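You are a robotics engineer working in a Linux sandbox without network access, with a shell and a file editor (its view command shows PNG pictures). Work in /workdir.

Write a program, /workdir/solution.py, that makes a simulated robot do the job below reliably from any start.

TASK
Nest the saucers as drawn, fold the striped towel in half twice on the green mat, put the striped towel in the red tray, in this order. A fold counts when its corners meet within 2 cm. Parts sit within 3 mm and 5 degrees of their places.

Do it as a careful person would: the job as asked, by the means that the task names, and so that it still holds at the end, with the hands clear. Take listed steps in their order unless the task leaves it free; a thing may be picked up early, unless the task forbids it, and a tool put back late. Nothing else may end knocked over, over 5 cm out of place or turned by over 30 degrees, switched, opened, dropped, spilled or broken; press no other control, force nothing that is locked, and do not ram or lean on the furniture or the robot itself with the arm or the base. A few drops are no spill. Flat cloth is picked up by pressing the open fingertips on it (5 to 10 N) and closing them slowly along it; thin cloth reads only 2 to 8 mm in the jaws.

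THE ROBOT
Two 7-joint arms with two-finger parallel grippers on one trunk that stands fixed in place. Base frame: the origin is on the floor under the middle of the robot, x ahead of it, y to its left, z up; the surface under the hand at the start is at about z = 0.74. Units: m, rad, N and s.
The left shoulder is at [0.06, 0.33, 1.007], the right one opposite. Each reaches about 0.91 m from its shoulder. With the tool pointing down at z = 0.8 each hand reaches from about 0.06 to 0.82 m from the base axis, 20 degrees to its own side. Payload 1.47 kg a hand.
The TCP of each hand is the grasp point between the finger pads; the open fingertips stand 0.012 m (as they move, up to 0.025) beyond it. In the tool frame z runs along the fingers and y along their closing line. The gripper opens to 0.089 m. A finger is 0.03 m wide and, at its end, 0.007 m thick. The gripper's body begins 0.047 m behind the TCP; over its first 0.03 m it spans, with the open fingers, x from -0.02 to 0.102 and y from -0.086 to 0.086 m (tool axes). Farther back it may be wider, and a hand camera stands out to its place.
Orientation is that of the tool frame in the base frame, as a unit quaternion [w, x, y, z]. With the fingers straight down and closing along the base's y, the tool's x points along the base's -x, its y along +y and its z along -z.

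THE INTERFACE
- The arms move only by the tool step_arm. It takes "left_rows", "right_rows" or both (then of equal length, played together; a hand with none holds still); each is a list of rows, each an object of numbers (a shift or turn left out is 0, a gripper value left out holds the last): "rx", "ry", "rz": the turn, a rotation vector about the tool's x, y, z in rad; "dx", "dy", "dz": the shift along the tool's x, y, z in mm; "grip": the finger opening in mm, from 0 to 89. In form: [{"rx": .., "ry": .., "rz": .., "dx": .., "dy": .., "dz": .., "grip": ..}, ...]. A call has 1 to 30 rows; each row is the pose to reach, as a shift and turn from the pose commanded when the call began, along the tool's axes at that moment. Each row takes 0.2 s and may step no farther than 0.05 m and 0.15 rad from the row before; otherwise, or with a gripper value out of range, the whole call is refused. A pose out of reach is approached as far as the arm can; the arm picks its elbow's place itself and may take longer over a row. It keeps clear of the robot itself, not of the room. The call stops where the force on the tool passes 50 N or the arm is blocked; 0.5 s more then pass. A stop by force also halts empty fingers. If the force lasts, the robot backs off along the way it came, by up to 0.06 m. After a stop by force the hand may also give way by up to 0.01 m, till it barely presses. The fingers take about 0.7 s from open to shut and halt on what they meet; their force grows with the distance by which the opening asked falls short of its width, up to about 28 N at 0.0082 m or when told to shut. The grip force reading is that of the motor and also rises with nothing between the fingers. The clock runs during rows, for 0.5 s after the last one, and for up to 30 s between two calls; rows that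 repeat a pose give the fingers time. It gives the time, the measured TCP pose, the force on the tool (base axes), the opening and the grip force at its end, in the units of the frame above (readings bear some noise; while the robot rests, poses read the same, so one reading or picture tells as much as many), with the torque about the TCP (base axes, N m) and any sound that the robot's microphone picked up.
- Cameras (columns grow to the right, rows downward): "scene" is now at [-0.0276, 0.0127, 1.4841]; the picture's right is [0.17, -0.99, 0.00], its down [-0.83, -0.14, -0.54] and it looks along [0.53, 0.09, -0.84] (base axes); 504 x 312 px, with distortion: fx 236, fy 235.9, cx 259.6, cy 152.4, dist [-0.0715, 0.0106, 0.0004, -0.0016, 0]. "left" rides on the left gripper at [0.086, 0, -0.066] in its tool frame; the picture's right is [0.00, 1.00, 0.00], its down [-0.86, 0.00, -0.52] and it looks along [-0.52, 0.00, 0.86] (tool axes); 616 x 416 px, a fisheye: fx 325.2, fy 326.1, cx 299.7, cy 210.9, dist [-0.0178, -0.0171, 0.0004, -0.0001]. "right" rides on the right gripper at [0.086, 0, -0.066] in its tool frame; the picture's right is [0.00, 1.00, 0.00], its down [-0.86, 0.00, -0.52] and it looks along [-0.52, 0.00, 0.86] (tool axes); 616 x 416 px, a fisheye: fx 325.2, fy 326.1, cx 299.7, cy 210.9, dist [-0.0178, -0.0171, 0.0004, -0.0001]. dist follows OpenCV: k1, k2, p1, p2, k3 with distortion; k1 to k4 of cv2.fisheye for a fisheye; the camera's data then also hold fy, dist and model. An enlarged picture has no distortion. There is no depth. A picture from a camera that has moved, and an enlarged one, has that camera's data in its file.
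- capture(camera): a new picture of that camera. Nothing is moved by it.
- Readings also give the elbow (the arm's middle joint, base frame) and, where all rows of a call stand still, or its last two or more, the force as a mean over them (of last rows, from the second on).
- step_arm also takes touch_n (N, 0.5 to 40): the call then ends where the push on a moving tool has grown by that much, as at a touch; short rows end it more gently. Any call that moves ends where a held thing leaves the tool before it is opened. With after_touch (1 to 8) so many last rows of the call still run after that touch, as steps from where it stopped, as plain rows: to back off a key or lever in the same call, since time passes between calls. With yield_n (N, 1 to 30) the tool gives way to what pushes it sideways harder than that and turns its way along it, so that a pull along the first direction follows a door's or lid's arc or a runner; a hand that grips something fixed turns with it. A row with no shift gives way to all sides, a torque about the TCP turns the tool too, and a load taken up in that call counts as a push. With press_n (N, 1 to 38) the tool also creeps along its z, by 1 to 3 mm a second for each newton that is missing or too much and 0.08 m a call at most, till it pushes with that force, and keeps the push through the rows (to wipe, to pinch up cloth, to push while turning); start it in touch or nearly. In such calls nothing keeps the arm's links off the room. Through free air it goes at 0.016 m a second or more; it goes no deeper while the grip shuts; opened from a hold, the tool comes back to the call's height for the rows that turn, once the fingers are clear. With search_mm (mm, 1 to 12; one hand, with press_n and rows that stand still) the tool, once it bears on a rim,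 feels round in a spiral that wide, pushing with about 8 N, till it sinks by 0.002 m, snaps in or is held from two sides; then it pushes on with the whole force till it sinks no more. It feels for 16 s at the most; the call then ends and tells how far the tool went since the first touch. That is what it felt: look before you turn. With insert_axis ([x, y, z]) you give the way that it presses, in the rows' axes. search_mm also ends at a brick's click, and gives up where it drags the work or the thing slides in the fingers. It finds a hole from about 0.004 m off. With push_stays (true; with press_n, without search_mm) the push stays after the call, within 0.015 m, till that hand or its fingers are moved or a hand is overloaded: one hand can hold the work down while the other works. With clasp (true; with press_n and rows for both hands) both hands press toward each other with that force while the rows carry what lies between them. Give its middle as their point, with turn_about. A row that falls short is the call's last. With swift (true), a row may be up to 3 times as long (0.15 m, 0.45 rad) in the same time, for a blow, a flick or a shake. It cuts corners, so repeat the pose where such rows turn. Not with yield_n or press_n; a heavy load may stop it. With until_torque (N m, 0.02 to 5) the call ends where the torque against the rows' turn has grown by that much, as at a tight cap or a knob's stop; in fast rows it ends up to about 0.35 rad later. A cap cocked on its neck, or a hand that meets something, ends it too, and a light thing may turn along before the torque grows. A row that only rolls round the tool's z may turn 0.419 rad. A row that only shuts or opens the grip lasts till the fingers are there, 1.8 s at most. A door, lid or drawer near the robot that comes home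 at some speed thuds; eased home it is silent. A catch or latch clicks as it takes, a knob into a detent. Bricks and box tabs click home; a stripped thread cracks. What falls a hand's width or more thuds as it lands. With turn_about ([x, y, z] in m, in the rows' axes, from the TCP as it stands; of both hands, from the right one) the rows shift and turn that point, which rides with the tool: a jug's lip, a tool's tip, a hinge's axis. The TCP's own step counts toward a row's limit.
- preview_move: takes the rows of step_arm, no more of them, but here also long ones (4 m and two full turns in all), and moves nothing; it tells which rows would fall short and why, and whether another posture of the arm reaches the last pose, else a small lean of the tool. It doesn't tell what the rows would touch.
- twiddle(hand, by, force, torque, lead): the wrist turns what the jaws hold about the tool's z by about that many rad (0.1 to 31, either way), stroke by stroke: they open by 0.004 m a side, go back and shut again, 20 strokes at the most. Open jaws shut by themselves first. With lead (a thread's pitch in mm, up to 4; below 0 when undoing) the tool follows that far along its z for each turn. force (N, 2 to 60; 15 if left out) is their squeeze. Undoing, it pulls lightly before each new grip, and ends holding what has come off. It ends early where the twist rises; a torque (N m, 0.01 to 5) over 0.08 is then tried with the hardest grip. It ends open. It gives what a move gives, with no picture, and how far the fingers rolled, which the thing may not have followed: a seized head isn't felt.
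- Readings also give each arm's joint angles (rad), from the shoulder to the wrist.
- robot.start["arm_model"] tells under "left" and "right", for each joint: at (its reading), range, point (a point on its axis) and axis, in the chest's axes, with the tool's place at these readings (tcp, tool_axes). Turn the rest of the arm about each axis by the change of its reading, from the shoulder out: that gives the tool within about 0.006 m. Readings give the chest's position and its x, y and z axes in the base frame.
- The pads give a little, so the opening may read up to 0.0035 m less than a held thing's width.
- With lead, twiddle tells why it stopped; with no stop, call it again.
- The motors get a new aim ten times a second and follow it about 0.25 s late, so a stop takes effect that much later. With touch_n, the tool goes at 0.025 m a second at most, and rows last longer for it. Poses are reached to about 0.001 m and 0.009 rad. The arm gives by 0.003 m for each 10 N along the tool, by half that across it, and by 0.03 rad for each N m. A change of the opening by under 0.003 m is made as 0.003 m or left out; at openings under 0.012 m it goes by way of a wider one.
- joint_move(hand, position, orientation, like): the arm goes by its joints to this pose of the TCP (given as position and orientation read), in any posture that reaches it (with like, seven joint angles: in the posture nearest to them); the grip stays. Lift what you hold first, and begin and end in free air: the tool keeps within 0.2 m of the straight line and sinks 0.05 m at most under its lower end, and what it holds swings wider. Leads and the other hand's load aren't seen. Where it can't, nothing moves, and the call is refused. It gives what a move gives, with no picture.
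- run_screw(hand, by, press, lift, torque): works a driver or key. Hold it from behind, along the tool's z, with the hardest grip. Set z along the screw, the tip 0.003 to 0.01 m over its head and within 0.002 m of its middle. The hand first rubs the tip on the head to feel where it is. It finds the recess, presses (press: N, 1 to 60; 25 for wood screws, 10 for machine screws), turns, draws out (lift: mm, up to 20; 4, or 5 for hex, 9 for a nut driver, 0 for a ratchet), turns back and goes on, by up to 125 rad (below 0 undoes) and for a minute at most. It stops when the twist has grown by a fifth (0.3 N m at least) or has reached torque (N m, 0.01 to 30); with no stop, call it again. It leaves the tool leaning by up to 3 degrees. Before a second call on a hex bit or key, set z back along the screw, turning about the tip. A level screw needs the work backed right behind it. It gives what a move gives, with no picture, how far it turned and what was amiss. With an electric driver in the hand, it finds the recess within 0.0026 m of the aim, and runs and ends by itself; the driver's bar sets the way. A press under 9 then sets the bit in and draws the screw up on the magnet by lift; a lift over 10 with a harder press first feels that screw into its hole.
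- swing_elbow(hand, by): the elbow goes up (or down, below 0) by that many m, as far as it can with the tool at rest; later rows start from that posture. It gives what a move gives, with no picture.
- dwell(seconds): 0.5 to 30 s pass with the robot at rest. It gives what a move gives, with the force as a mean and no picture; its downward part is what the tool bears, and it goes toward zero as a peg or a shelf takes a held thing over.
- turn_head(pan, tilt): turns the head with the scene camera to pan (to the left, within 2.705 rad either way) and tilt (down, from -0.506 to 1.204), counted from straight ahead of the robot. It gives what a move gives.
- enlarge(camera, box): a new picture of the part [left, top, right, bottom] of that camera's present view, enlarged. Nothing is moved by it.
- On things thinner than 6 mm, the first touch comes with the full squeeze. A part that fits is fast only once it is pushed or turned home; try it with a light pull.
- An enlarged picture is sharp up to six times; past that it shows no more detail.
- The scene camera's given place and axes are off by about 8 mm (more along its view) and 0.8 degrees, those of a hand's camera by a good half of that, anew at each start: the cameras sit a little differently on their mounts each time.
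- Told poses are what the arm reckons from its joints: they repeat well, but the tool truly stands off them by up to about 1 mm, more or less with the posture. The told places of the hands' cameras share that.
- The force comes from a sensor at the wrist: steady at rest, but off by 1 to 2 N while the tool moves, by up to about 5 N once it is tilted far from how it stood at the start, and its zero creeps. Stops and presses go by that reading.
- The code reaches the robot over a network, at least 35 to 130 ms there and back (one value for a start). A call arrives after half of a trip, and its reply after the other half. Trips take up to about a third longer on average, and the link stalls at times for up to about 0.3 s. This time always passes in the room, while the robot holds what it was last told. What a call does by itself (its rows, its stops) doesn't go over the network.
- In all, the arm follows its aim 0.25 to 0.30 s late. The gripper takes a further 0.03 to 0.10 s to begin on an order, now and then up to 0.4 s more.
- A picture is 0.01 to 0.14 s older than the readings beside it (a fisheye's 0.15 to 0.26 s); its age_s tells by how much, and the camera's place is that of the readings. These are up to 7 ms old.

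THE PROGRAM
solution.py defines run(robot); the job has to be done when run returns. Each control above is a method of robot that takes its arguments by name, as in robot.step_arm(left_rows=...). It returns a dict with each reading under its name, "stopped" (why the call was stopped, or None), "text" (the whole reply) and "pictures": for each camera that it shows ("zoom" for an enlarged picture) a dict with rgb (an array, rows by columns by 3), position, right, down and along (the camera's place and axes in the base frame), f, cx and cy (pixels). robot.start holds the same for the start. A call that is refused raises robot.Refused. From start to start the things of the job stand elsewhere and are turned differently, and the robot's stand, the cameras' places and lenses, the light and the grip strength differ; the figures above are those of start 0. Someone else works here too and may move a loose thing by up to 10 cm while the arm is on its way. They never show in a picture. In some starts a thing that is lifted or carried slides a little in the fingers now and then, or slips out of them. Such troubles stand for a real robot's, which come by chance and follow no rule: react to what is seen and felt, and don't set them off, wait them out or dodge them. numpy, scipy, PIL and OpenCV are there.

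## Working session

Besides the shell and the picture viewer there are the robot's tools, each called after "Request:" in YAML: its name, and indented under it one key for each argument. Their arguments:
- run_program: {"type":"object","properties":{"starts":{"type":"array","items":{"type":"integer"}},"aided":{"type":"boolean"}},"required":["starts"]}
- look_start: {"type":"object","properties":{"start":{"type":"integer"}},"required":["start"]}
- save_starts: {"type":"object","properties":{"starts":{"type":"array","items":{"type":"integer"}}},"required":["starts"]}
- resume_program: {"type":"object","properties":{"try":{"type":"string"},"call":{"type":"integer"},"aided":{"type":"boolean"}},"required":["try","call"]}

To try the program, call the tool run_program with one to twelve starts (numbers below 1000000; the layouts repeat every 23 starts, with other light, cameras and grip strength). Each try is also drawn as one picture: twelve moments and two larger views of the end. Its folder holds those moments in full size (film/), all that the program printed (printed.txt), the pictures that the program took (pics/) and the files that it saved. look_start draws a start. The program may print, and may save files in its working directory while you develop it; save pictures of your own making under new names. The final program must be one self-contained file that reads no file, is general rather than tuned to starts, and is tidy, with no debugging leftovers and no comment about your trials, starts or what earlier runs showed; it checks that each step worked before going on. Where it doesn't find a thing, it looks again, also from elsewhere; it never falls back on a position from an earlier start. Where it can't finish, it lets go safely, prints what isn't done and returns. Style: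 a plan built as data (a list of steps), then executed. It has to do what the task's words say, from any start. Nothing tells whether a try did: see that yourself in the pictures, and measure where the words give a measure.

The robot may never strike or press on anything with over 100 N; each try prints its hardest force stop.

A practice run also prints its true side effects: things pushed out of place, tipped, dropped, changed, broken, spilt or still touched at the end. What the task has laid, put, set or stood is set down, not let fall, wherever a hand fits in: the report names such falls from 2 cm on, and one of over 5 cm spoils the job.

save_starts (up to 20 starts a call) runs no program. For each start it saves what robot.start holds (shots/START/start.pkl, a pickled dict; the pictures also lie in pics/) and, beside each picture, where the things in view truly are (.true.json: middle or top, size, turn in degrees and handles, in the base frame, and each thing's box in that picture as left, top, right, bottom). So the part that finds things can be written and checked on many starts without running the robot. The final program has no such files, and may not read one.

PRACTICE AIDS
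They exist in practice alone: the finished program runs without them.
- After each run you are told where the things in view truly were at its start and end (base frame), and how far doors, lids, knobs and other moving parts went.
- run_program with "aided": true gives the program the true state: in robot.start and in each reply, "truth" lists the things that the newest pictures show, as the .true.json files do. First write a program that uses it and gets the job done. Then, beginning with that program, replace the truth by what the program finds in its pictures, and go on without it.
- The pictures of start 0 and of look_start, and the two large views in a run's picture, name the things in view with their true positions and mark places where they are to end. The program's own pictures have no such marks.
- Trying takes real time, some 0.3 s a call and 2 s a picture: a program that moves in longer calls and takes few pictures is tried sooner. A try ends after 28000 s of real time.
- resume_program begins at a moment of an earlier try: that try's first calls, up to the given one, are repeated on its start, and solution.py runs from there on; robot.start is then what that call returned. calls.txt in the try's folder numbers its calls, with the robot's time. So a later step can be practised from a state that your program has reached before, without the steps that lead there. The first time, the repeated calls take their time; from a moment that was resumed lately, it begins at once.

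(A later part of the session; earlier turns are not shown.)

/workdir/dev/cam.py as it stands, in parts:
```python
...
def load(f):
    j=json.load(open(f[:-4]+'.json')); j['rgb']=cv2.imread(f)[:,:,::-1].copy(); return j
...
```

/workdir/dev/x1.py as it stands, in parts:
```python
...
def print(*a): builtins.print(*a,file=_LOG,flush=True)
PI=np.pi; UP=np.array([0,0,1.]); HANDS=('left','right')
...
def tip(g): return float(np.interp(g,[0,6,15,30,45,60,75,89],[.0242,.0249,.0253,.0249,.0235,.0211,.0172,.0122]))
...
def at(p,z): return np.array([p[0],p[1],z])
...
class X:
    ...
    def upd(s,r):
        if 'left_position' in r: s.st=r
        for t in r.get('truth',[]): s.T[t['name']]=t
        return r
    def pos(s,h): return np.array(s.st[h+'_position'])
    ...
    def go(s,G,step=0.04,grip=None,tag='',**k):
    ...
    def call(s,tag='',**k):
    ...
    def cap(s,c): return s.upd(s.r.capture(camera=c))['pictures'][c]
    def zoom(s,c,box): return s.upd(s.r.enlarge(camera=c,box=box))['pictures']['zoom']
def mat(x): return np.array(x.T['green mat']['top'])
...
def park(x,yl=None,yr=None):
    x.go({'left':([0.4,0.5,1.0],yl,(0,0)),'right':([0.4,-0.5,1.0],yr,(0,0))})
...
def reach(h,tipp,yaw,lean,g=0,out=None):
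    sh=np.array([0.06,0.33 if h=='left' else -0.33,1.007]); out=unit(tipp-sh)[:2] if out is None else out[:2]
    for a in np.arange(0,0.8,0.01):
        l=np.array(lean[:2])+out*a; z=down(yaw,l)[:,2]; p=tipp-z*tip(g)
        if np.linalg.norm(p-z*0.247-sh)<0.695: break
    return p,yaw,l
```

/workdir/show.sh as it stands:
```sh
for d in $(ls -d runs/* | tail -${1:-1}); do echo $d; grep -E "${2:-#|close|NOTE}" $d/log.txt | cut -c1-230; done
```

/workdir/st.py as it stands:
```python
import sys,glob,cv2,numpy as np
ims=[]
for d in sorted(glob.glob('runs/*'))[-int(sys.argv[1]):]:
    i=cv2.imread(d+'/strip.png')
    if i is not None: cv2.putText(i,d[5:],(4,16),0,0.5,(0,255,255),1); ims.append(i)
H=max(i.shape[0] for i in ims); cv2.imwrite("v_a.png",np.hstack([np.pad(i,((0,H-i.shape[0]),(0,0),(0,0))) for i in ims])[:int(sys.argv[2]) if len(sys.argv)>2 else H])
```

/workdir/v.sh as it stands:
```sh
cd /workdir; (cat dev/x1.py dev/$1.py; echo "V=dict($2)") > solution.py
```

Request:
run_program:
  starts: [0,1,2,3,4,5,13,21]
  aided: true

```text
start 0: the program ran to its end; ended at 146 s after 65 calls; force stops 0; side effects: none; picture: runs/083_start0/film.png
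truly, at the start (base frame, m): blue mixing saucer middle [0.33, -0.353, 0.755], turned -90.0 degrees; green mixing saucer middle [0.511, -0.228, 0.755], turned 159.0 degrees; yellow mixing saucer middle [0.411, -0.187, 0.752], turned 33.0 degrees; orange mixing saucer middle [0.51, -0.415, 0.753], turned 113.0 degrees; red mixing saucer middle [0.425, -0.304, 0.755], turned 93.0 degrees; saucer lid middle [0.313, -0.211, 0.76], turned 103.0 degrees; striped towel middle [0.398, 0.346, 0.742], its own corners [[0.582, 0.52, 0.745], [0.302, 0.575, 0.715], [0.216, 0.176, 0.722], [0.503, 0.114, 0.744]], 100% lying open; green mat top [0.475, 0.05, 0.74], turned -90.0 degrees; linen tray top [0.675, 0.425, 0.744], turned -90.0 degrees; red tray middle [0.675, 0.425, 0.752], turned -90.0 degrees; saucer board middle [0.475, -0.305, 0.743], turned -90.0 degrees; saucer stand middle [0.605, -0.257, 0.753], turned -90.0 degrees
truly, at the end (base frame, m): blue mixing saucer middle [0.33, -0.353, 0.755], turned -90.0 degrees; green mixing saucer middle [0.511, -0.228, 0.755], turned 159.0 degrees; yellow mixing saucer middle [0.413, -0.201, 0.754], turned 41.0 degrees; orange mixing saucer middle [0.51, -0.415, 0.753], turned 113.0 degrees; red mixing saucer middle [0.425, -0.304, 0.755], turned 93.0 degrees; saucer lid middle [0.313, -0.211, 0.76], turned 103.0 degrees; striped towel middle [0.672, 0.43, 0.75], its own corners [[0.734, 0.328, 0.765], [0.723, 0.337, 0.759], [0.735, 0.33, 0.767], [0.734, 0.33, 0.764]], 26% lying open; green mat top [0.475, 0.05, 0.74], turned -90.0 degrees; linen tray top [0.676, 0.429, 0.744], turned -90.0 degrees; red tray middle [0.676, 0.429, 0.752], turned -90.0 degrees; saucer board middle [0.475, -0.305, 0.743], turned -90.0 degrees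; saucer stand middle [0.605, -0.257, 0.753], turned -90.0 degrees

start 1: the program ran to its end; ended at 139 s after 65 calls; force stops 0; side effects: none; picture: runs/083_start1/film.png
truly, at the start (base frame, m): blue mixing saucer middle [0.231, -0.316, 0.753], turned -13.0 degrees; green mixing saucer middle [0.455, -0.285, 0.755], turned 105.0 degrees; yellow mixing saucer middle [0.34, -0.238, 0.755], turned 95.0 degrees; orange mixing saucer middle [0.46, -0.416, 0.753], turned -90.0 degrees; red mixing saucer middle [0.369, -0.353, 0.755], turned -90.0 degrees; saucer lid middle [0.236, -0.207, 0.76], turned 65.0 degrees; striped towel middle [0.358, 0.366, 0.742], its own corners [[0.52, 0.555, 0.735], [0.222, 0.567, 0.712], [0.204, 0.164, 0.742], [0.504, 0.158, 0.744]], 98% lying open; green mat top [0.425, 0.05, 0.74], turned -90.0 degrees; linen tray top [0.625, 0.425, 0.744], turned -90.0 degrees; saucer stand middle [0.555, -0.257, 0.753], turned -90.0 degrees; saucer board middle [0.425, -0.305, 0.743], turned -90.0 degrees; red tray middle [0.625, 0.425, 0.752], turned -90.0 degrees
truly, at the end (base frame, m): blue mixing saucer middle [0.231, -0.316, 0.753], turned -13.0 degrees; green mixing saucer middle [0.455, -0.285, 0.755], turned 105.0 degrees; yellow mixing saucer middle [0.34, -0.238, 0.755], turned 95.0 degrees; orange mixing saucer middle [0.46, -0.416, 0.753], turned -90.0 degrees; red mixing saucer middle [0.369, -0.353, 0.755], turned -90.0 degrees; saucer lid middle [0.236, -0.207, 0.76], turned 65.0 degrees; striped towel middle [0.619, 0.429, 0.75], its own corners [[0.69, 0.327, 0.745], [0.682, 0.336, 0.753], [0.692, 0.327, 0.756], [0.689, 0.331, 0.747]], 26% lying open; green mat top [0.425, 0.05, 0.74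], turned -90.0 degrees; linen tray top [0.626, 0.429, 0.744], turned -90.0 degrees; red tray middle [0.626, 0.429, 0.752], turned -90.0 degrees; saucer board middle [0.425, -0.305, 0.743], turned -90.0 degrees; saucer stand middle [0.555, -0.257, 0.753], turned -90.0 degrees; saucer leaflet middle [0.879, 0.215, 0.873], turned -90.0 degrees

start 2: the program ran to its end; ended at 23 s after 13 calls; force stops 0; side effects: none; picture: runs/083_start2/film.png
truly, at the start (base frame, m): blue mixing saucer middle [0.295, -0.347, 0.755], turned -71.0 degrees; green mixing saucer middle [0.503, -0.18, 0.755], turned 83.0 degrees; yellow mixing saucer middle [0.405, -0.156, 0.755], turned 110.0 degrees; orange mixing saucer middle [0.593, -0.335, 0.755], turned 157.0 degrees; red mixing saucer middle [0.43, -0.354, 0.755], turned -104.0 degrees; saucer lid middle [0.279, -0.161, 0.759], turned 6.0 degrees; striped towel middle [0.371, 0.467, 0.732], its own corners [[0.49, 0.613, 0.635], [0.198, 0.625, 0.682], [0.258, 0.246, 0.742], [0.553, 0.295, 0.744]], 86% lying open; green mat top [0.475, 0.1, 0.74], turned -90.0 degrees; linen tray top [0.675, 0.475, 0.744], turned -90.0 degrees; saucer board middle [0.475, -0.255, 0.743], turned -90.0 degrees; saucer stand middle [0.605, -0.207, 0.753], turned -90.0 degrees; red tray middle [0.675, 0.475, 0.752], turned -90.0 degrees
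truly, at the end (base frame, m): blue mixing saucer middle [0.295, -0.347, 0.755], turned -71.0 degrees; green mixing saucer middle [0.503, -0.18, 0.755], turned 83.0 degrees; yellow mixing saucer middle [0.405, -0.156, 0.755], turned 110.0 degrees; orange mixing saucer middle [0.593, -0.335, 0.755], turned 157.0 degrees; red mixing saucer middle [0.43, -0.354, 0.755], turned -104.0 degrees; saucer lid middle [0.279, -0.161, 0.759], turned 6.0 degrees; striped towel middle [0.447, 0.071, 0.741], its own corners [[0.596, 0.288, 0.741], [0.299, 0.285, 0.741], [0.306, -0.138, 0.742], [0.602, -0.133, 0.744]], 100% lying open; green mat top [0.475, 0.1, 0.74], turned -90.0 degrees; linen tray top [0.675, 0.475, 0.744], turned -90.0 degrees; saucer board middle [0.475, -0.255, 0.743], turned -90.0 degrees; saucer stand middle [0.605, -0.207, 0.753], turned -90.0 degrees; red tray middle [0.675, 0.475, 0.752], turned -90.0 degrees

start 3: the program ran to its end; ended at 138 s after 65 calls; force stops 0; side effects: none; picture: runs/083_start3/film.png
truly, at the start (base frame, m): blue mixing saucer middle [0.3, -0.351, 0.755], turned 125.0 degrees; green mixing saucer middle [0.606, -0.316, 0.755], turned -108.0 degrees; yellow mixing saucer middle [0.419, -0.207, 0.755], turned -90.0 degrees; orange mixing saucer middle [0.49, -0.197, 0.755], turned -89.0 degrees; red mixing saucer middle [0.416, -0.346, 0.755], turned -111.0 degrees; saucer lid middle [0.307, -0.236, 0.76], turned 150.0 degrees; striped towel middle [0.372, 0.39, 0.738], its own corners [[0.458, 0.635, 0.721], [0.232, 0.556, 0.672], [0.285, 0.15, 0.742], [0.573, 0.234, 0.744]], 98% lying open; green mat top [0.475, 0.1, 0.74], turned -90.0 degrees; linen tray top [0.675, 0.475, 0.744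], turned -90.0 degrees; saucer board middle [0.475, -0.255, 0.743], turned -90.0 degrees; saucer stand middle [0.605, -0.207, 0.753], turned -90.0 degrees; red tray middle [0.675, 0.475, 0.752], turned -90.0 degrees
truly, at the end (base frame, m): blue mixing saucer middle [0.3, -0.351, 0.755], turned 125.0 degrees; green mixing saucer middle [0.606, -0.316, 0.755], turned -108.0 degrees; yellow mixing saucer middle [0.419, -0.207, 0.755], turned -90.0 degrees; orange mixing saucer middle [0.49, -0.197, 0.755], turned -89.0 degrees; red mixing saucer middle [0.416, -0.346, 0.755], turned -111.0 degrees; saucer lid middle [0.307, -0.236, 0.76], turned 150.0 degrees; striped towel middle [0.671, 0.485, 0.75], its own corners [[0.742, 0.38, 0.746], [0.732, 0.394, 0.75], [0.744, 0.382, 0.75], [0.736, 0.383, 0.748]], 27% lying open; green mat top [0.475, 0.1, 0.74], turned -90.0 degrees; linen tray top [0.675, 0.482, 0.744], turned -90.0 degrees; red tray middle [0.675, 0.482, 0.752], turned -90.0 degrees; saucer board middle [0.475, -0.255, 0.743], turned -90.0 degrees; saucer leaflet middle [0.929, 0.265, 0.873], turned -90.0 degrees; saucer stand middle [0.605, -0.207, 0.753], turned -90.0 degrees

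start 4: the program ran to its end; ended at 142 s after 64 calls; force stops 0; side effects: none; picture: runs/083_start4/film.png
truly, at the start (base frame, m): blue mixing saucer middle [0.278, -0.543, 0.755], turned -3.0 degrees; green mixing saucer middle [0.46, -0.39, 0.755], turned -10.0 degrees; yellow mixing saucer middle [0.412, -0.256, 0.749], turned -52.0 degrees; orange mixing saucer middle [0.494, -0.551, 0.755], turned 114.0 degrees; red mixing saucer middle [0.369, -0.503, 0.755], turned -90.0 degrees; saucer lid middle [0.276, -0.365, 0.76], turned 95.0 degrees; striped towel middle [0.365, 0.197, 0.743], its own corners [[0.535, 0.393, 0.765], [0.246, 0.419, 0.723], [0.197, 0.007, 0.742], [0.495, -0.021, 0.744]], 100% lying open; green mat top [0.425, -0.1, 0.74], turned -90.0 degrees; linen tray top [0.625, 0.275, 0.744], turned -90.0 degrees; saucer stand middle [0.555, -0.407, 0.753], turned -90.0 degrees; red tray middle [0.625, 0.275, 0.752], turned -90.0 degrees; saucer board middle [0.425, -0.455, 0.743], turned -90.0 degrees
truly, at the end (base frame, m): blue mixing saucer middle [0.278, -0.543, 0.755], turned -3.0 degrees; green mixing saucer middle [0.46, -0.39, 0.755], turned -10.0 degrees; yellow mixing saucer middle [0.414, -0.307, 0.749], turned -46.0 degrees; orange mixing saucer middle [0.494, -0.551, 0.755], turned 114.0 degrees; red mixing saucer middle [0.369, -0.503, 0.755], turned -90.0 degrees; saucer lid middle [0.276, -0.365, 0.76], turned 95.0 degrees; striped towel middle [0.611, 0.289, 0.75], its own corners [[0.677, 0.182, 0.745], [0.665, 0.193, 0.754], [0.675, 0.182, 0.76], [0.674, 0.188, 0.749]], 26% lying open; green mat top [0.425, -0.1, 0.74], turned -90.0 degrees; linen tray top [0.625, 0.284, 0.744], turned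 -90.0 degrees; red tray middle [0.625, 0.284, 0.752], turned -90.0 degrees; saucer board middle [0.425, -0.455, 0.743], turned -90.0 degrees; saucer stand middle [0.555, -0.407, 0.753], turned -90.0 degrees; saucer leaflet middle [0.879, 0.065, 0.873], turned -90.0 degrees

start 5: the program ran to its end; ended at 135 s after 65 calls; force stops 0; side effects: none; picture: runs/083_start5/film.png
truly, at the start (base frame, m): blue mixing saucer middle [0.244, -0.486, 0.755], turned -126.0 degrees; green mixing saucer middle [0.446, -0.399, 0.755], turned -91.0 degrees; yellow mixing saucer middle [0.409, -0.213, 0.749], turned 50.0 degrees; orange mixing saucer middle [0.533, -0.465, 0.755], turned -19.0 degrees; red mixing saucer middle [0.362, -0.432, 0.755], turned -54.0 degrees; saucer lid middle [0.31, -0.323, 0.76], turned -115.0 degrees; striped towel middle [0.332, 0.236, 0.74], its own corners [[0.539, 0.38, 0.745], [0.272, 0.475, 0.714], [0.173, 0.095, 0.673], [0.4, -0.01, 0.744]], 97% lying open; green mat top [0.425, -0.05, 0.74], turned -90.0 degrees; linen tray top [0.625, 0.325, 0.744], turned -90.0 degrees; red tray middle [0.625, 0.325, 0.752], turned -90.0 degrees; saucer board middle [0.425, -0.405, 0.743], turned -90.0 degrees; saucer stand middle [0.555, -0.357, 0.753], turned -90.0 degrees
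truly, at the end (base frame, m): blue mixing saucer middle [0.244, -0.486, 0.755], turned -126.0 degrees; green mixing saucer middle [0.446, -0.399, 0.755], turned -91.0 degrees; yellow mixing saucer middle [0.411, -0.254, 0.749], turned 53.0 degrees; orange mixing saucer middle [0.533, -0.465, 0.755], turned -19.0 degrees; red mixing saucer middle [0.362, -0.432, 0.755], turned -54.0 degrees; saucer lid middle [0.31, -0.323, 0.76], turned -115.0 degrees; striped towel middle [0.613, 0.336, 0.75], its own corners [[0.672, 0.23, 0.76], [0.658, 0.239, 0.756], [0.67, 0.23, 0.764], [0.667, 0.23, 0.76]], 26% lying open; green mat top [0.425, -0.05, 0.74], turned -90.0 degrees; linen tray top [0.626, 0.331, 0.744], turned -90.0 degrees; red tray middle [0.626, 0.331, 0.752], turned -90.0 degrees; saucer board middle [0.425, -0.405, 0.743], turned -90.0 degrees; saucer stand middle [0.555, -0.357, 0.753], turned -90.0 degrees; saucer leaflet middle [0.876, 0.091, 0.873], turned -90.0 degrees

start 13: the program ran to its end; ended at 138 s after 64 calls; force stops 0; side effects: none; picture: runs/083_start13/film.png
truly, at the start (base frame, m): blue mixing saucer middle [0.266, -0.488, 0.755], turned 103.0 degrees; green mixing saucer middle [0.461, -0.361, 0.755], turned -27.0 degrees; yellow mixing saucer middle [0.363, -0.389, 0.755], turned -35.0 degrees; orange mixing saucer middle [0.503, -0.523, 0.755], turned -64.0 degrees; red mixing saucer middle [0.362, -0.537, 0.755], turned 153.0 degrees; saucer lid middle [0.233, -0.381, 0.759], turned 87.0 degrees; striped towel middle [0.342, 0.168, 0.742], its own corners [[0.518, 0.355, 0.773], [0.231, 0.402, 0.741], [0.17, -0.015, 0.727], [0.462, -0.058, 0.744]], 100% lying open; green mat top [0.425, -0.1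, 0.74], turned -90.0 degrees; linen tray top [0.625, 0.275, 0.744], turned -90.0 degrees; saucer stand middle [0.555, -0.407, 0.753], turned -90.0 degrees; saucer board middle [0.425, -0.455, 0.743], turned -90.0 degrees; red tray middle [0.625, 0.275, 0.752], turned -90.0 degrees
truly, at the end (base frame, m): blue mixing saucer middle [0.266, -0.488, 0.755], turned 103.0 degrees; green mixing saucer middle [0.461, -0.361, 0.755], turned -27.0 degrees; yellow mixing saucer middle [0.363, -0.389, 0.755], turned -35.0 degrees; orange mixing saucer middle [0.503, -0.523, 0.755], turned -64.0 degrees; red mixing saucer middle [0.362, -0.537, 0.755], turned 153.0 degrees; saucer lid middle [0.233, -0.381, 0.759], turned 87.0 degrees; striped towel middle [0.523, 0.04, 0.746], its own corners [[0.592, -0.06, 0.741], [0.593, -0.054, 0.746], [0.597, -0.066, 0.744], [0.594, -0.053, 0.742]], 27% lying open; green mat top [0.425, -0.1, 0.74], turned -90.0 degrees; linen tray top [0.618, 0.246, 0.744], turned -87.0 degrees; red tray middle [0.618, 0.246, 0.752], turned -87.0 degrees; saucer board middle [0.425, -0.455, 0.743], turned -90.0 degrees; saucer stand middle [0.555, -0.407, 0.753], turned -90.0 degrees; saucer leaflet middle [0.879, 0.057, 0.873], turned -89.0 degrees

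start 21: the program ran to its end; ended at 69 s after 32 calls; force stops 0; side effects: brush towel is still touched; picture: runs/083_start21/film.png
truly, at the start (base frame, m): blue mixing saucer middle [0.459, -0.485, 0.755], turned 10.0 degrees; green mixing saucer middle [0.604, -0.373, 0.755], turned 95.0 degrees; yellow mixing saucer middle [0.521, -0.348, 0.754], turned 60.0 degrees; orange mixing saucer middle [0.606, -0.464, 0.755], turned -19.0 degrees; red mixing saucer middle [0.557, -0.562, 0.754], turned 169.0 degrees; saucer lid middle [0.388, -0.344, 0.759], turned -23.0 degrees; striped towel middle [0.505, 0.208, 0.741], its own corners [[0.591, 0.43, 0.694], [0.323, 0.371, 0.712], [0.424, -0.033, 0.742], [0.708, 0.062, 0.744]], 100% lying open; green mat top [0.575, -0.1, 0.74], turned -90.0 degrees; linen tray top [0.775, 0.275, 0.744], turned -90.0 degrees; saucer board middle [0.575, -0.455, 0.743], turned -90.0 degrees
truly, at the end (base frame, m): blue mixing saucer middle [0.459, -0.485, 0.755], turned 10.0 degrees; green mixing saucer middle [0.604, -0.373, 0.755], turned 95.0 degrees; yellow mixing saucer middle [0.521, -0.348, 0.754], turned 60.0 degrees; orange mixing saucer middle [0.606, -0.464, 0.755], turned -19.0 degrees; red mixing saucer middle [0.557, -0.562, 0.754], turned 169.0 degrees; saucer lid middle [0.388, -0.344, 0.759], turned -23.0 degrees; striped towel middle [0.534, -0.08, 0.783], its own corners [[0.693, 0.045, 0.741], [0.401, 0.052, 0.742], [0.384, -0.198, 0.742], [0.682, -0.206, 0.744]], 62% lying open; green mat top [0.575, -0.1, 0.74], turned -90.0 degrees; linen tray top [0.775, 0.275, 0.744], turned -90.0 degrees; saucer stand middle [0.705, -0.407, 0.753], turned -90.0 degrees; saucer leaflet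 middle [1.029, 0.065, 0.873], turned -90.0 degrees; red tray middle [0.775, 0.275, 0.752], turned -90.0 degrees; saucer board middle [0.575, -0.455, 0.743], turned -90.0 degrees
```

```bash
cd /workdir; sh show.sh 8 "#|NOTE (flat|crea|f1|plough|down|free|tray|CRASH)"; python3 st.py 8
```

```text
runs/083_start0
NOTE flat FL[302,423,1] NL[3,422,1] NR[0,0,2] FR[298,0,4] max 520 xy 520
NOTE plough [0.0032] [(0.0032, 3.3)]
NOTE creased FL[303,420,1] NL[29,416,2] NR[0,0,2] FR[299,-3,4] max 518 xy 518
NOTE f1 FL[0,0,1] NL[-299,6,4] NR[-294,-6,4] FR[-7,-3,6] max 299 xy 299
NOTE plough [0.006, 0.0024] [(0.0024, 28.0), (0.0024, 27.8)]
NOTE down FL[0,0,1] NL[-22,7,24] NR[-20,-6,26] FR[-7,-1,10] max 33 xy 23
NOTE free FL[0,0,1] NL[-13,10,6] NR[-5,-6,4] FR[-5,-2,3] max 18 xy 18
NOTE plough [0.0095] [(0.0083, 24.2)]
NOTE tray [[0, 0, 0], [-11, 9, -6], [1, 2, 2], [0, 2, -1]] max 16 [[-86, -93, 22], [59, -97, 25], [73, 101, 5], [-54, 106, 24]]
runs/083_start1
NOTE flat FL[273,430,1] NL[-5,422,1] NR[0,0,2] FR[297,9,4] max 512 xy 512
NOTE plough [0.0027] [(0.0027, 7.1)]
NOTE creased FL[276,426,1] NL[24,413,2] NR[0,0,2] FR[299,5,4] max 508 xy 508
NOTE f1 FL[0,0,1] NL[-298,6,7] NR[-290,-5,2] FR[1,1,2] max 299 xy 299
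NOTE plough [0.006, 0.0027] [(0.0027, 28.2), (0.0027, 27.9)]
NOTE down FL[0,0,1] NL[-13,4,28] NR[-13,-6,25] FR[0,3,3] max 30 xy 16
NOTE free FL[0,0,1] NL[-7,6,6] NR[1,-6,5] FR[0,2,3] max 14 xy 14
NOTE plough [0.0075] [(0.0039, 6.9)]
NOTE tray [[0, 0, 0], [-8, 9, 8], [2, 0, 11], [-1, 4, 2]] max 14 [[-69, 97, 22], [-69, -100, 28], [67, -98, 16], [70, 101, 12]]
runs/083_start13
NOTE flat FL[257,435,1] NL[-15,422,1] NR[0,0,2] FR[296,15,4] max 512 xy 512
NOTE plough [0.0036] [(0.0036, 6.3)]
NOTE creased FL[260,432,1] NL[14,417,1] NR[0,0,2] FR[298,12,4] max 504 xy 504
NOTE f1 FL[0,0,1] NL[-298,7,7] NR[-289,-3,2] FR[4,7,5] max 302 xy 302
NOTE plough [0.006, 0.0056] [(0.0029, 23.9), (0.0029, 23.7)]
NOTE down FL[0,0,1] NL[-12,4,29] NR[-11,-6,28] FR[2,7,6] max 31 xy 18
NOTE free FL[0,0,1] NL[1,6,6] NR[5,-6,4] FR[2,7,2] max 13 xy 13
NOTE plough [0.0] [(0.0, 19.3)]
NOTE tray [[0, 0, 0], [1, 6, 5], [5, -6, 3], [2, 7, 1]] max 13 [[-175, -343, 11], [-28, -341, 4], [-20, -140, 15], [-168, -142, 12]]
runs/083_start2
    #  left hand out of reach, approached as far as the arm can: row 13 (row 13: joint 2, 7 at its end (1 is at the shoulder); short by 0.0 m and 0.157 rad)
NOTE CRASH ine 194, in run |     try: main(robot) |          ~~~~^^^^^^^ |   File "solution.py", line 271, in main |     ims=[cv2.resize((255*(i/255.)**0.7).astype(np.uint8),(160,128),interpolation=cv2.INTER_AREA) for i in ims]; i
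runs/083_start21
NOTE flat FL[303,420,1] NL[6,421,1] NR[0,0,2] FR[298,0,4] max 518 xy 518
NOTE plough [0.0036] [(0.0036, 6.0)]
NOTE creased FL[305,417,1] NL[29,416,1] NR[0,0,2] FR[299,-3,4] max 517 xy 517
    # lay left hand out of reach, approached as far as the arm can: row 6 (row 6: the arm would meet the other arm; short by 0.009 m and 0.0 rad)
runs/083_start3
NOTE flat FL[287,426,1] NL[-3,422,1] NR[0,0,2] FR[296,4,4] max 514 xy 514
NOTE plough [0.0029] [(0.0029, 7.2)]
NOTE creased FL[290,423,1] NL[24,415,1] NR[0,0,2] FR[299,1,4] max 513 xy 513
NOTE f1 FL[0,0,1] NL[-299,7,6] NR[-292,-6,1] FR[-13,-5,6] max 299 xy 299
NOTE plough [0.0056, 0.0048] [(0.0032, 27.7), (0.0024, 27.9)]
NOTE down FL[0,0,1] NL[-22,5,25] NR[-18,-10,23] FR[-11,-2,7] max 33 xy 23
NOTE free FL[0,0,1] NL[-15,4,6] NR[-6,-11,5] FR[-9,-3,3] max 18 xy 17
NOTE plough [0.0077] [(0.0032, 27.4)]
NOTE tray [[0, 0, 0], [-10, 14, 4], [2, 2, 4], [-6, 3, 2]] max 18 [[-70, 108, 22], [-74, -94, 17], [67, -95, 6], [77, 106, 25]]
runs/083_start4
NOTE flat FL[283,433,1] NL[-14,422,1] NR[0,0,2] FR[296,12,4] max 517 xy 517
NOTE plough [0.0036] [(0.0036, 7.2)]
NOTE creased FL[284,430,1] NL[8,416,3] NR[0,0,2] FR[296,9,4] max 515 xy 515
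NOTE f1 FL[0,0,1] NL[-298,12,2] NR[-295,-3,3] FR[-2,0,6] max 298 xy 298
NOTE plough [0.0076, 0.0061] [(0.0029, 28.2), (0.0025, 27.4)]
NOTE down FL[0,0,1] NL[-20,2,18] NR[-10,-11,18] FR[-5,1,9] max 26 xy 20
NOTE free FL[0,0,1] NL[-14,4,7] NR[-6,-11,1] FR[-4,1,4] max 18 xy 17
NOTE plough [0.0084] [(0.0036, 11.4)]
NOTE tray [[0, 0, 0], [-12, 11, 9], [-2, 0, 15], [-3, 6, 4]] max 19 [[-95, -87, 19], [52, -93, 5], [73, 100, 29], [-69, 112, 28]]
runs/083_start5
NOTE flat FL[262,444,1] NL[-35,421,1] NR[0,0,1] FR[286,21,3] max 516 xy 516
NOTE plough [0.0032] [(0.0032, 4.8)]
NOTE creased FL[266,440,1] NL[-4,416,1] NR[0,0,1] FR[290,17,4] max 514 xy 514
NOTE f1 FL[0,0,1] NL[-299,5,5] NR[-295,-3,2] FR[-6,-1,7] max 299 xy 299
NOTE plough [0.0048, 0.0056] [(0.0024, 25.4), (0.0024, 25.8)]
NOTE down FL[0,0,1] NL[-20,6,27] NR[-19,-1,26] FR[-6,-1,9] max 33 xy 21
NOTE free FL[0,0,1] NL[-11,5,7] NR[-2,-2,5] FR[-4,0,4] max 13 xy 12
NOTE plough [0.0089] [(0.0032, 25.6)]
NOTE tray [[0, 0, 0], [-14, 9, -4], [-2, 0, 4], [-5, 0, 0]] max 17 [[-98, -86, 20], [47, -95, 20], [67, 106, 11], [-60, 111, 33]][ WARN:0@0.015] global loadsave.cpp:275 findDecoder imread_('runs/083_start2/strip.png'): can't open/read file: check file path/integrity
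```

View /workdir/v_a.png

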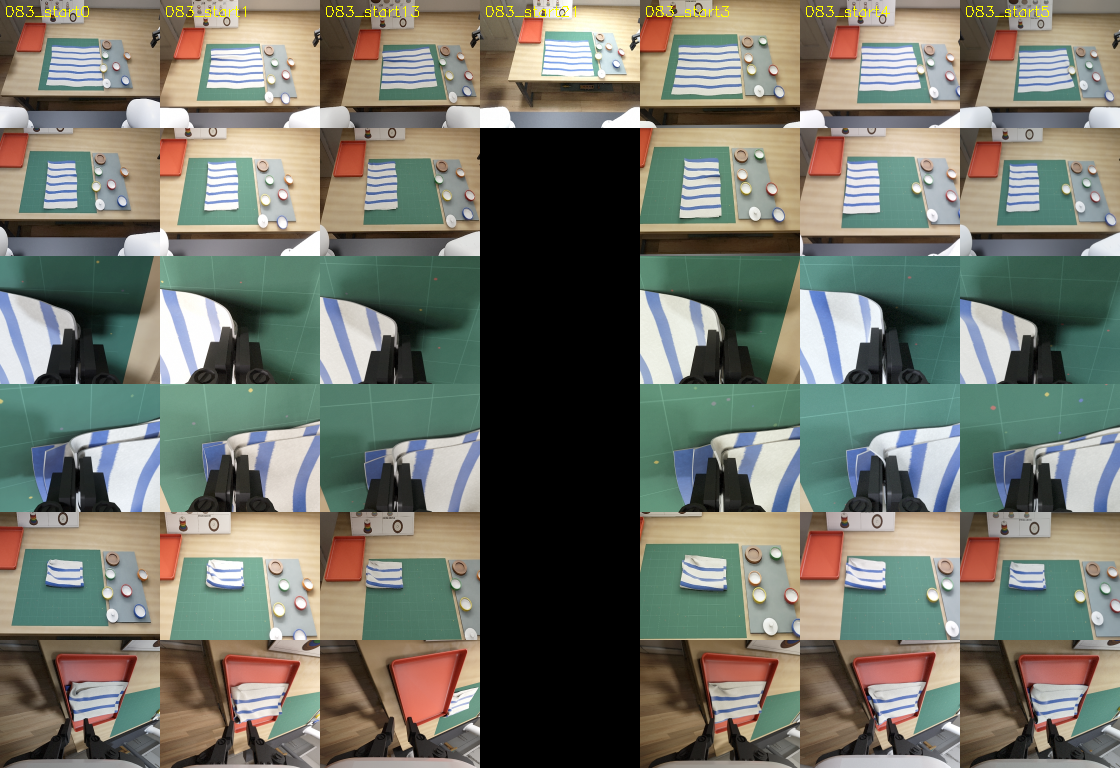

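```bash
cd /workdir; cat dev/cam.py; python3 - <<'E'
import json
d=json.load(open('shots/0/pics/000_scene.true.json'))
d=d if isinstance(d,list) else d.get('things',d)
for t in d:
    if any(k in t['name'] for k in ('blue','yellow','lid','stand','board','tray','leaflet')): print(t)
E
ls shots/0/pics
```

```text
import numpy as np, cv2, json
def load(f):
    j=json.load(open(f[:-4]+'.json')); j['rgb']=cv2.imread(f)[:,:,::-1].copy(); return j
def project(c,P):
    P=np.asarray(P,float); d=P-np.array(c['position']); X=d@np.array(c['right']); Y=d@np.array(c['down']); Z=d@np.array(c['along'])
    Z=np.maximum(Z,1e-6); a,b=X/Z,Y/Z; k=c.get('dist')
    if k is not None and c.get('model')=='fisheye':
        r=np.hypot(a,b)+1e-12; t=np.arctan(r); s=t*(1+k[0]*t**2+k[1]*t**4+k[2]*t**6+k[3]*t**8)/r; a,b=a*s,b*s
    elif k is not None:
        r2=a*a+b*b; s=1+k[0]*r2+k[1]*r2**2+k[4]*r2**3
        a,b=a*s+2*k[2]*a*b+k[3]*(r2+2*a*a),b*s+k[2]*(r2+2*b*b)+2*k[3]*a*b
    return np.stack([c['f']*a+c['cx'],c.get('fy',c['f'])*b+c['cy']],-1)
def ortho(c,o,hx,hy,z=0.741,res=0.001):
    xs=o[0]+hx-np.arange(int(2*hx/res))*res; ys=o[1]+hy-np.arange(int(2*hy/res))*res
    P=np.stack(np.broadcast_arrays(xs[:,None],ys[None],z),-1); uv=project(c,P).astype(np.float32)
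    return cv2.remap(c['rgb'],uv[...,0],uv[...,1],cv2.INTER_CUBIC)
{'name': 'blue mixing saucer', 'centre': [0.33, -0.353, 0.755], 'size': [0.058, 0.058, 0.018], 'yaw': -90.0, 'tilt': 0, 'foot_top_z': [0.746, 0.764], 'box': [371, 187, 390, 205]}
{'name': 'yellow mixing saucer', 'centre': [0.411, -0.187, 0.752], 'size': [0.058, 0.058, 0.018], 'yaw': 33.0, 'tilt': 9, 'foot_top_z': [0.737, 0.767], 'box': [323, 161, 340, 177]}
{'name': 'saucer lid', 'centre': [0.313, -0.211, 0.76], 'size': [0.057, 0.057, 0.029], 'yaw': 103.0, 'tilt': 0, 'foot_top_z': [0.746, 0.775], 'box': [330, 187, 348, 204]}
{'name': 'linen tray', 'top': [0.675, 0.425, 0.744], 'size': [0.204, 0.264], 'yaw': -90.0}
{'name': 'red tray', 'centre': [0.675, 0.425, 0.752], 'size': [0.21, 0.27, 0.025], 'yaw': -90.0, 'tilt': 0, 'foot_top_z': [0.74, 0.765], 'box': [157, 76, 222, 123]}
{'name': 'saucer board', 'centre': [0.475, -0.305, 0.743], 'size': [0.2, 0.37, 0.006], 'yaw': -90.0, 'tilt': 0, 'foot_top_z': [0.74, 0.746], 'box': [335, 121, 396, 213]}
{'name': 'saucer stand', 'centre': [0.605, -0.257, 0.753], 'size': [0.084, 0.084, 0.014], 'yaw': -90.0, 'tilt': 0, 'foot_top_z': [0.746, 0.76], 'box': [338, 121, 359, 139]}
000_left.json
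000_left.png
000_left.true.json
000_right.json
000_right.png
000_right.true.json
000_scene.json
000_scene.png
000_scene.true.json
```

View /workdir/start0/pics/000_scene.png

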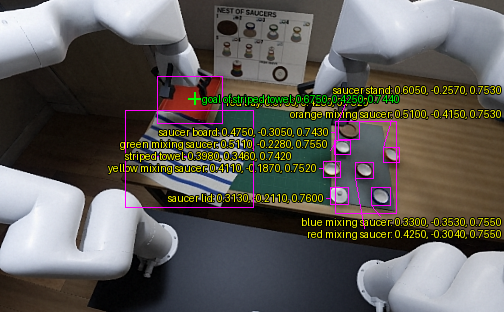

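View /workdir/start0/pics/000_right.png

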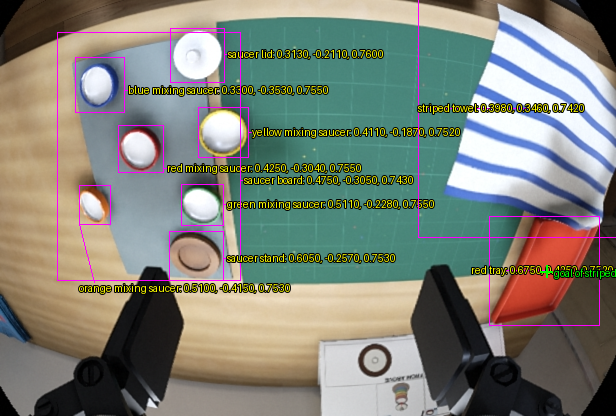

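```bash
cd /workdir; ls runs/083_start0/pics | head; ls runs/083_start0; cat > dev/s1.py <<'E'
import json
EX=np.array([1.,0,0]); EY=np.array([0,1.,0])
ORDER=['blue mixing saucer','green mixing saucer','yellow mixing saucer','orange mixing saucer','red mixing saucer','saucer lid']
def cen(x,n): t=x.T[n]; return np.array(t['centre'])
def main(robot):
    x=X(robot); h='right'
    x.upd(robot.turn_head(pan=0.0,tilt=0.95)); park(x,None,-PI/2); x.cap('scene'); m=mat(x)
    x.zoom('scene',[100,50,400,236])
    L=x.T.get('saucer leaflet')
    x.upd(robot.turn_head(pan=0.3,tilt=0.7)); x.cap('scene'); b=x.T['saucer leaflet']['box']; x.zoom('scene',b); x.upd(robot.turn_head(pan=0.0,tilt=0.95))
    for dx,dy,z,yw in ((0.0,-0.12,0.98,-PI/2),(0.02,-0.12,0.98,-PI),(-0.02,-0.12,0.98,0),(0.05,-0.2,0.88,0)):
        x.go({h:([m[0]+dx,m[1]+dy,z],yw)}); x.call('w',right_rows=[{}]); x.cap(h)
    S=cen(x,'saucer stand'); top=0.757
    def sp(z,yw): return reach(h,at(S,z)-UP*tip(58),yw,(0,0),58)
    for n in ORDER:
        p=cen(x,n); others=[cen(x,k) for k in ORDER+['saucer stand'] if k!=n]
        def clear(yw):
            a=np.array([-np.sin(yw),np.cos(yw),0]); return min(0.06,min(np.linalg.norm((p+a*k*0.042-q)[:2]) for q in others for k in (1,-1)))-0.002*abs(yw+0.3)
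        yw=max(np.arange(-1.6,0.61,0.1),key=clear)
        x.go({h:(at(x.pos(h),max(0.9,x.pos(h)[2])),)}); x.go({h:(at(p,0.9),yw)},grip=76); x.go({h:(at(p,0.825),yw)}); x.call('w',right_rows=[{}]); x.cap(h); q=cen(x,n)
        print('NOTE',n,'moved',np.round((q-p)*1000),'tilt',x.T[n]['tilt'],'yaw',round(yw,2))
        if np.linalg.norm(q-p)>0.002: p=q; yw=max(np.arange(-1.6,0.61,0.1),key=clear); x.go({h:(at(p,0.825),yw)}); x.cap(h); p=cen(x,n)
        z0=p[2]-x.T[n]['size'][2]/2; zg=z0+0.005+tip(58)
        x.go({h:(at(p,zg),yw)},step=0.02); x.cap(h); print('NOTE   at grasp',np.round((cen(x,n)-p)*1000))
        x.call('shut',right_rows=[{'grip':45}]*2); x.go({h:(at(p,zg+0.03),yw)},step=0.015); x.cap(h); print('NOTE   held',np.round((cen(x,n)-x.pos(h))*1000,1),x.T[n]['tilt'],x.st['right_opening'],x.st['right_finger_force'])
        zt=top+zg-z0; S=cen(x,'saucer stand')
        x.go({h:(at(p,max(zt+0.02,zg+0.03)),yw)},step=0.02); x.go({h:(at(S,zt+0.02),0)},step=0.03); x.cap(h); d=cen(x,n)-x.pos(h); print('NOTE   over',np.round(d*1000,1),x.T[n]['tilt'],x.st['right_opening'],np.round((cen(x,'saucer stand')-S)*1000))
        S=cen(x,'saucer stand'); x.go({h:(at(S-d,zt+0.006),0)}); x.go({h:(at(S-d,zt-0.008),0)},step=0.002,touch_n=3,tag='down')
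        print('NOTE   touch',round((x.pos(h)[2]-zt)*1000,1),x.st['right_ft_force'])
        x.call('open',right_rows=[{'grip':76}]*2); x.go({h:(x.pos(h)+UP*0.06,)},step=0.02); x.cap(h); t=x.T[n]
        print('NOTE   set',np.round((cen(x,n)-S)*1000,1),t['tilt'],t['foot_top_z']); top=t['foot_top_z'][1]-0.003
    park(x); x.cap('scene')
E
sh v.sh s1 "T=[0]"
```

```text
000_left.json
000_left.png
000_right.json
000_right.png
000_scene.json
000_scene.png
001_scene.json
001_scene.png
004_scene.json
004_scene.png
calls.txt
film
film.png
log.txt
pics
printed.txt
solution.py
strip.png
```

Request:
run_program:
  starts: [0,1,2,3,4,18]
  aided: true

```text
start 0: the program ran to its end; ended at 6 s after 6 calls; force stops 0; side effects: none; picture: runs/084_start0/film.png
truly, at the start (base frame, m): blue mixing saucer middle [0.33, -0.353, 0.755], turned -90.0 degrees; green mixing saucer middle [0.511, -0.228, 0.755], turned 159.0 degrees; yellow mixing saucer middle [0.411, -0.187, 0.752], turned 33.0 degrees; orange mixing saucer middle [0.51, -0.415, 0.753], turned 113.0 degrees; red mixing saucer middle [0.425, -0.304, 0.755], turned 93.0 degrees; saucer lid middle [0.313, -0.211, 0.76], turned 103.0 degrees; striped towel middle [0.398, 0.346, 0.742], its own corners [[0.582, 0.52, 0.745], [0.302, 0.575, 0.715], [0.216, 0.176, 0.722], [0.503, 0.114, 0.744]], 100% lying open; green mat top [0.475, 0.05, 0.74], turned -90.0 degrees; linen tray top [0.675, 0.425, 0.744], turned -90.0 degrees; red tray middle [0.675, 0.425, 0.752], turned -90.0 degrees; saucer board middle [0.475, -0.305, 0.743], turned -90.0 degrees; saucer stand middle [0.605, -0.257, 0.753], turned -90.0 degrees
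truly, at the end (base frame, m): blue mixing saucer middle [0.33, -0.353, 0.755], turned -90.0 degrees; green mixing saucer middle [0.511, -0.228, 0.755], turned 159.0 degrees; yellow mixing saucer middle [0.411, -0.187, 0.752], turned 33.0 degrees; orange mixing saucer middle [0.51, -0.415, 0.753], turned 113.0 degrees; red mixing saucer middle [0.425, -0.304, 0.755], turned 93.0 degrees; saucer lid middle [0.313, -0.211, 0.76], turned 103.0 degrees; striped towel middle [0.398, 0.346, 0.742], its own corners [[0.582, 0.52, 0.745], [0.302, 0.575, 0.715], [0.216, 0.176, 0.722], [0.503, 0.114, 0.744]], 100% lying open; green mat top [0.475, 0.05, 0.74], turned -90.0 degrees; linen tray top [0.675, 0.425, 0.744], turned -90.0 degrees; saucer board middle [0.475, -0.305, 0.743], turned -90.0 degrees; red tray middle [0.675, 0.425, 0.752], turned -90.0 degrees; saucer stand middle [0.605, -0.257, 0.753], turned -90.0 degrees

start 1: the program ran to its end; ended at 6 s after 6 calls; force stops 0; side effects: none; picture: runs/084_start1/film.png
truly, at the start (base frame, m): blue mixing saucer middle [0.231, -0.316, 0.753], turned -13.0 degrees; green mixing saucer middle [0.455, -0.285, 0.755], turned 105.0 degrees; yellow mixing saucer middle [0.34, -0.238, 0.755], turned 95.0 degrees; orange mixing saucer middle [0.46, -0.416, 0.753], turned -90.0 degrees; red mixing saucer middle [0.369, -0.353, 0.755], turned -90.0 degrees; saucer lid middle [0.236, -0.207, 0.76], turned 65.0 degrees; striped towel middle [0.358, 0.366, 0.742], its own corners [[0.52, 0.555, 0.735], [0.222, 0.567, 0.712], [0.204, 0.164, 0.742], [0.504, 0.158, 0.744]], 98% lying open; green mat top [0.425, 0.05, 0.74], turned -90.0 degrees; linen tray top [0.625, 0.425, 0.744], turned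 -90.0 degrees; saucer stand middle [0.555, -0.257, 0.753], turned -90.0 degrees; saucer board middle [0.425, -0.305, 0.743], turned -90.0 degrees; red tray middle [0.625, 0.425, 0.752], turned -90.0 degrees
truly, at the end (base frame, m): blue mixing saucer middle [0.231, -0.316, 0.753], turned -13.0 degrees; green mixing saucer middle [0.455, -0.285, 0.755], turned 105.0 degrees; yellow mixing saucer middle [0.34, -0.238, 0.755], turned 95.0 degrees; orange mixing saucer middle [0.46, -0.416, 0.753], turned -90.0 degrees; red mixing saucer middle [0.369, -0.353, 0.755], turned -90.0 degrees; saucer lid middle [0.236, -0.207, 0.76], turned 65.0 degrees; striped towel middle [0.358, 0.366, 0.742], its own corners [[0.52, 0.555, 0.735], [0.222, 0.567, 0.712], [0.204, 0.164, 0.742], [0.504, 0.158, 0.744]], 98% lying open; green mat top [0.425, 0.05, 0.74], turned -90.0 degrees; linen tray top [0.625, 0.425, 0.744], turned -90.0 degrees; saucer board middle [0.425, -0.305, 0.743], turned -90.0 degrees; red tray middle [0.625, 0.425, 0.752], turned -90.0 degrees; saucer stand middle [0.555, -0.257, 0.753], turned -90.0 degrees

start 2: the program ran to its end; ended at 6 s after 6 calls; force stops 0; side effects: none; picture: runs/084_start2/film.png
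truly, at the start (base frame, m): blue mixing saucer middle [0.295, -0.347, 0.755], turned -71.0 degrees; green mixing saucer middle [0.503, -0.18, 0.755], turned 83.0 degrees; yellow mixing saucer middle [0.405, -0.156, 0.755], turned 110.0 degrees; orange mixing saucer middle [0.593, -0.335, 0.755], turned 157.0 degrees; red mixing saucer middle [0.43, -0.354, 0.755], turned -104.0 degrees; saucer lid middle [0.279, -0.161, 0.759], turned 6.0 degrees; striped towel middle [0.371, 0.467, 0.732], its own corners [[0.49, 0.613, 0.635], [0.198, 0.625, 0.682], [0.258, 0.246, 0.742], [0.553, 0.295, 0.744]], 86% lying open; green mat top [0.475, 0.1, 0.74], turned -90.0 degrees; linen tray top [0.675, 0.475, 0.744], turned -90.0 degrees; saucer board middle [0.475, -0.255, 0.743], turned -90.0 degrees; saucer stand middle [0.605, -0.207, 0.753], turned -90.0 degrees; red tray middle [0.675, 0.475, 0.752], turned -90.0 degrees
truly, at the end (base frame, m): blue mixing saucer middle [0.295, -0.347, 0.755], turned -71.0 degrees; green mixing saucer middle [0.503, -0.18, 0.755], turned 83.0 degrees; yellow mixing saucer middle [0.405, -0.156, 0.755], turned 110.0 degrees; orange mixing saucer middle [0.593, -0.335, 0.755], turned 157.0 degrees; red mixing saucer middle [0.43, -0.354, 0.755], turned -104.0 degrees; saucer lid middle [0.279, -0.161, 0.759], turned 6.0 degrees; striped towel middle [0.371, 0.467, 0.732], its own corners [[0.49, 0.613, 0.635], [0.198, 0.625, 0.682], [0.258, 0.246, 0.742], [0.553, 0.295, 0.744]], 86% lying open; green mat top [0.475, 0.1, 0.74], turned -90.0 degrees; linen tray top [0.675, 0.475, 0.744], turned -90.0 degrees; saucer board middle [0.475, -0.255, 0.743], turned -90.0 degrees; red tray middle [0.675, 0.475, 0.752], turned -90.0 degrees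; saucer stand middle [0.605, -0.207, 0.753], turned -90.0 degrees

start 3: the program ran to its end; ended at 6 s after 6 calls; force stops 0; side effects: none; picture: runs/084_start3/film.png
truly, at the start (base frame, m): blue mixing saucer middle [0.3, -0.351, 0.755], turned 125.0 degrees; green mixing saucer middle [0.606, -0.316, 0.755], turned -108.0 degrees; yellow mixing saucer middle [0.419, -0.207, 0.755], turned -90.0 degrees; orange mixing saucer middle [0.49, -0.197, 0.755], turned -89.0 degrees; red mixing saucer middle [0.416, -0.346, 0.755], turned -111.0 degrees; saucer lid middle [0.307, -0.236, 0.76], turned 150.0 degrees; striped towel middle [0.372, 0.39, 0.738], its own corners [[0.458, 0.635, 0.721], [0.232, 0.556, 0.672], [0.285, 0.15, 0.742], [0.573, 0.234, 0.744]], 98% lying open; green mat top [0.475, 0.1, 0.74], turned -90.0 degrees; linen tray top [0.675, 0.475, 0.744], turned -90.0 degrees; saucer board middle [0.475, -0.255, 0.743], turned -90.0 degrees; saucer stand middle [0.605, -0.207, 0.753], turned -90.0 degrees; red tray middle [0.675, 0.475, 0.752], turned -90.0 degrees
truly, at the end (base frame, m): blue mixing saucer middle [0.3, -0.351, 0.755], turned 125.0 degrees; green mixing saucer middle [0.606, -0.316, 0.755], turned -108.0 degrees; yellow mixing saucer middle [0.419, -0.207, 0.755], turned -90.0 degrees; orange mixing saucer middle [0.49, -0.197, 0.755], turned -89.0 degrees; red mixing saucer middle [0.416, -0.346, 0.755], turned -111.0 degrees; saucer lid middle [0.307, -0.236, 0.76], turned 150.0 degrees; striped towel middle [0.372, 0.39, 0.738], its own corners [[0.458, 0.635, 0.721], [0.232, 0.556, 0.672], [0.285, 0.15, 0.742], [0.573, 0.234, 0.744]], 98% lying open; green mat top [0.475, 0.1, 0.74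], turned -90.0 degrees; linen tray top [0.675, 0.475, 0.744], turned -90.0 degrees; saucer board middle [0.475, -0.255, 0.743], turned -90.0 degrees; red tray middle [0.675, 0.475, 0.752], turned -90.0 degrees; saucer stand middle [0.605, -0.207, 0.753], turned -90.0 degrees

start 4: the program ran to its end; ended at 6 s after 6 calls; force stops 0; side effects: none; picture: runs/084_start4/film.png
truly, at the start (base frame, m): blue mixing saucer middle [0.278, -0.543, 0.755], turned -3.0 degrees; green mixing saucer middle [0.46, -0.39, 0.755], turned -10.0 degrees; yellow mixing saucer middle [0.412, -0.256, 0.749], turned -52.0 degrees; orange mixing saucer middle [0.494, -0.551, 0.755], turned 114.0 degrees; red mixing saucer middle [0.369, -0.503, 0.755], turned -90.0 degrees; saucer lid middle [0.276, -0.365, 0.76], turned 95.0 degrees; striped towel middle [0.365, 0.197, 0.743], its own corners [[0.535, 0.393, 0.765], [0.246, 0.419, 0.723], [0.197, 0.007, 0.742], [0.495, -0.021, 0.744]], 100% lying open; green mat top [0.425, -0.1, 0.74], turned -90.0 degrees; linen tray top [0.625, 0.275, 0.744], turned -90.0 degrees; saucer stand middle [0.555, -0.407, 0.753], turned -90.0 degrees; red tray middle [0.625, 0.275, 0.752], turned -90.0 degrees; saucer board middle [0.425, -0.455, 0.743], turned -90.0 degrees
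truly, at the end (base frame, m): blue mixing saucer middle [0.278, -0.543, 0.755], turned -3.0 degrees; green mixing saucer middle [0.46, -0.39, 0.755], turned -10.0 degrees; yellow mixing saucer middle [0.412, -0.256, 0.749], turned -52.0 degrees; orange mixing saucer middle [0.494, -0.551, 0.755], turned 114.0 degrees; red mixing saucer middle [0.369, -0.503, 0.755], turned -90.0 degrees; saucer lid middle [0.276, -0.365, 0.76], turned 95.0 degrees; striped towel middle [0.365, 0.197, 0.743], its own corners [[0.535, 0.393, 0.765], [0.246, 0.419, 0.723], [0.197, 0.007, 0.742], [0.495, -0.021, 0.744]], 100% lying open; green mat top [0.425, -0.1, 0.74], turned -90.0 degrees; linen tray top [0.625, 0.275, 0.744], turned -90.0 degrees; saucer board middle [0.425, -0.455, 0.743], turned -90.0 degrees; saucer stand middle [0.555, -0.407, 0.753], turned -90.0 degrees; red tray middle [0.625, 0.275, 0.752], turned -90.0 degrees

start 18: the program ran to its end; ended at 6 s after 6 calls; force stops 0; side effects: none; picture: runs/084_start18/film.png
truly, at the start (base frame, m): blue mixing saucer middle [0.681, -0.308, 0.755], turned -4.0 degrees; green mixing saucer middle [0.431, -0.349, 0.755], turned -90.0 degrees; yellow mixing saucer middle [0.552, -0.143, 0.753], turned 69.0 degrees; orange mixing saucer middle [0.608, -0.303, 0.755], turned -90.0 degrees; red mixing saucer middle [0.521, -0.284, 0.755], turned -11.0 degrees; saucer lid middle [0.41, -0.181, 0.76], turned -141.0 degrees; striped towel middle [0.456, 0.402, 0.738], its own corners [[0.626, 0.605, 0.741], [0.329, 0.624, 0.723], [0.325, 0.209, 0.691], [0.587, 0.184, 0.744]], 95% lying open; green mat top [0.575, 0.1, 0.74], turned -90.0 degrees; linen tray top [0.775, 0.475, 0.744],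 turned -90.0 degrees; saucer board middle [0.575, -0.255, 0.743], turned -90.0 degrees; saucer stand middle [0.705, -0.207, 0.753], turned -90.0 degrees
truly, at the end (base frame, m): blue mixing saucer middle [0.681, -0.308, 0.755], turned -4.0 degrees; green mixing saucer middle [0.431, -0.349, 0.755], turned -90.0 degrees; yellow mixing saucer middle [0.552, -0.143, 0.753], turned 69.0 degrees; orange mixing saucer middle [0.608, -0.303, 0.755], turned -90.0 degrees; red mixing saucer middle [0.521, -0.284, 0.755], turned -11.0 degrees; saucer lid middle [0.41, -0.181, 0.76], turned -141.0 degrees; striped towel middle [0.456, 0.402, 0.738], its own corners [[0.626, 0.605, 0.741], [0.329, 0.624, 0.723], [0.325, 0.209, 0.691], [0.587, 0.184, 0.744]], 95% lying open; green mat top [0.575, 0.1, 0.74], turned -90.0 degrees; linen tray top [0.775, 0.475, 0.744], turned -90.0 degrees; saucer board middle [0.575, -0.255, 0.743], turned -90.0 degrees
```

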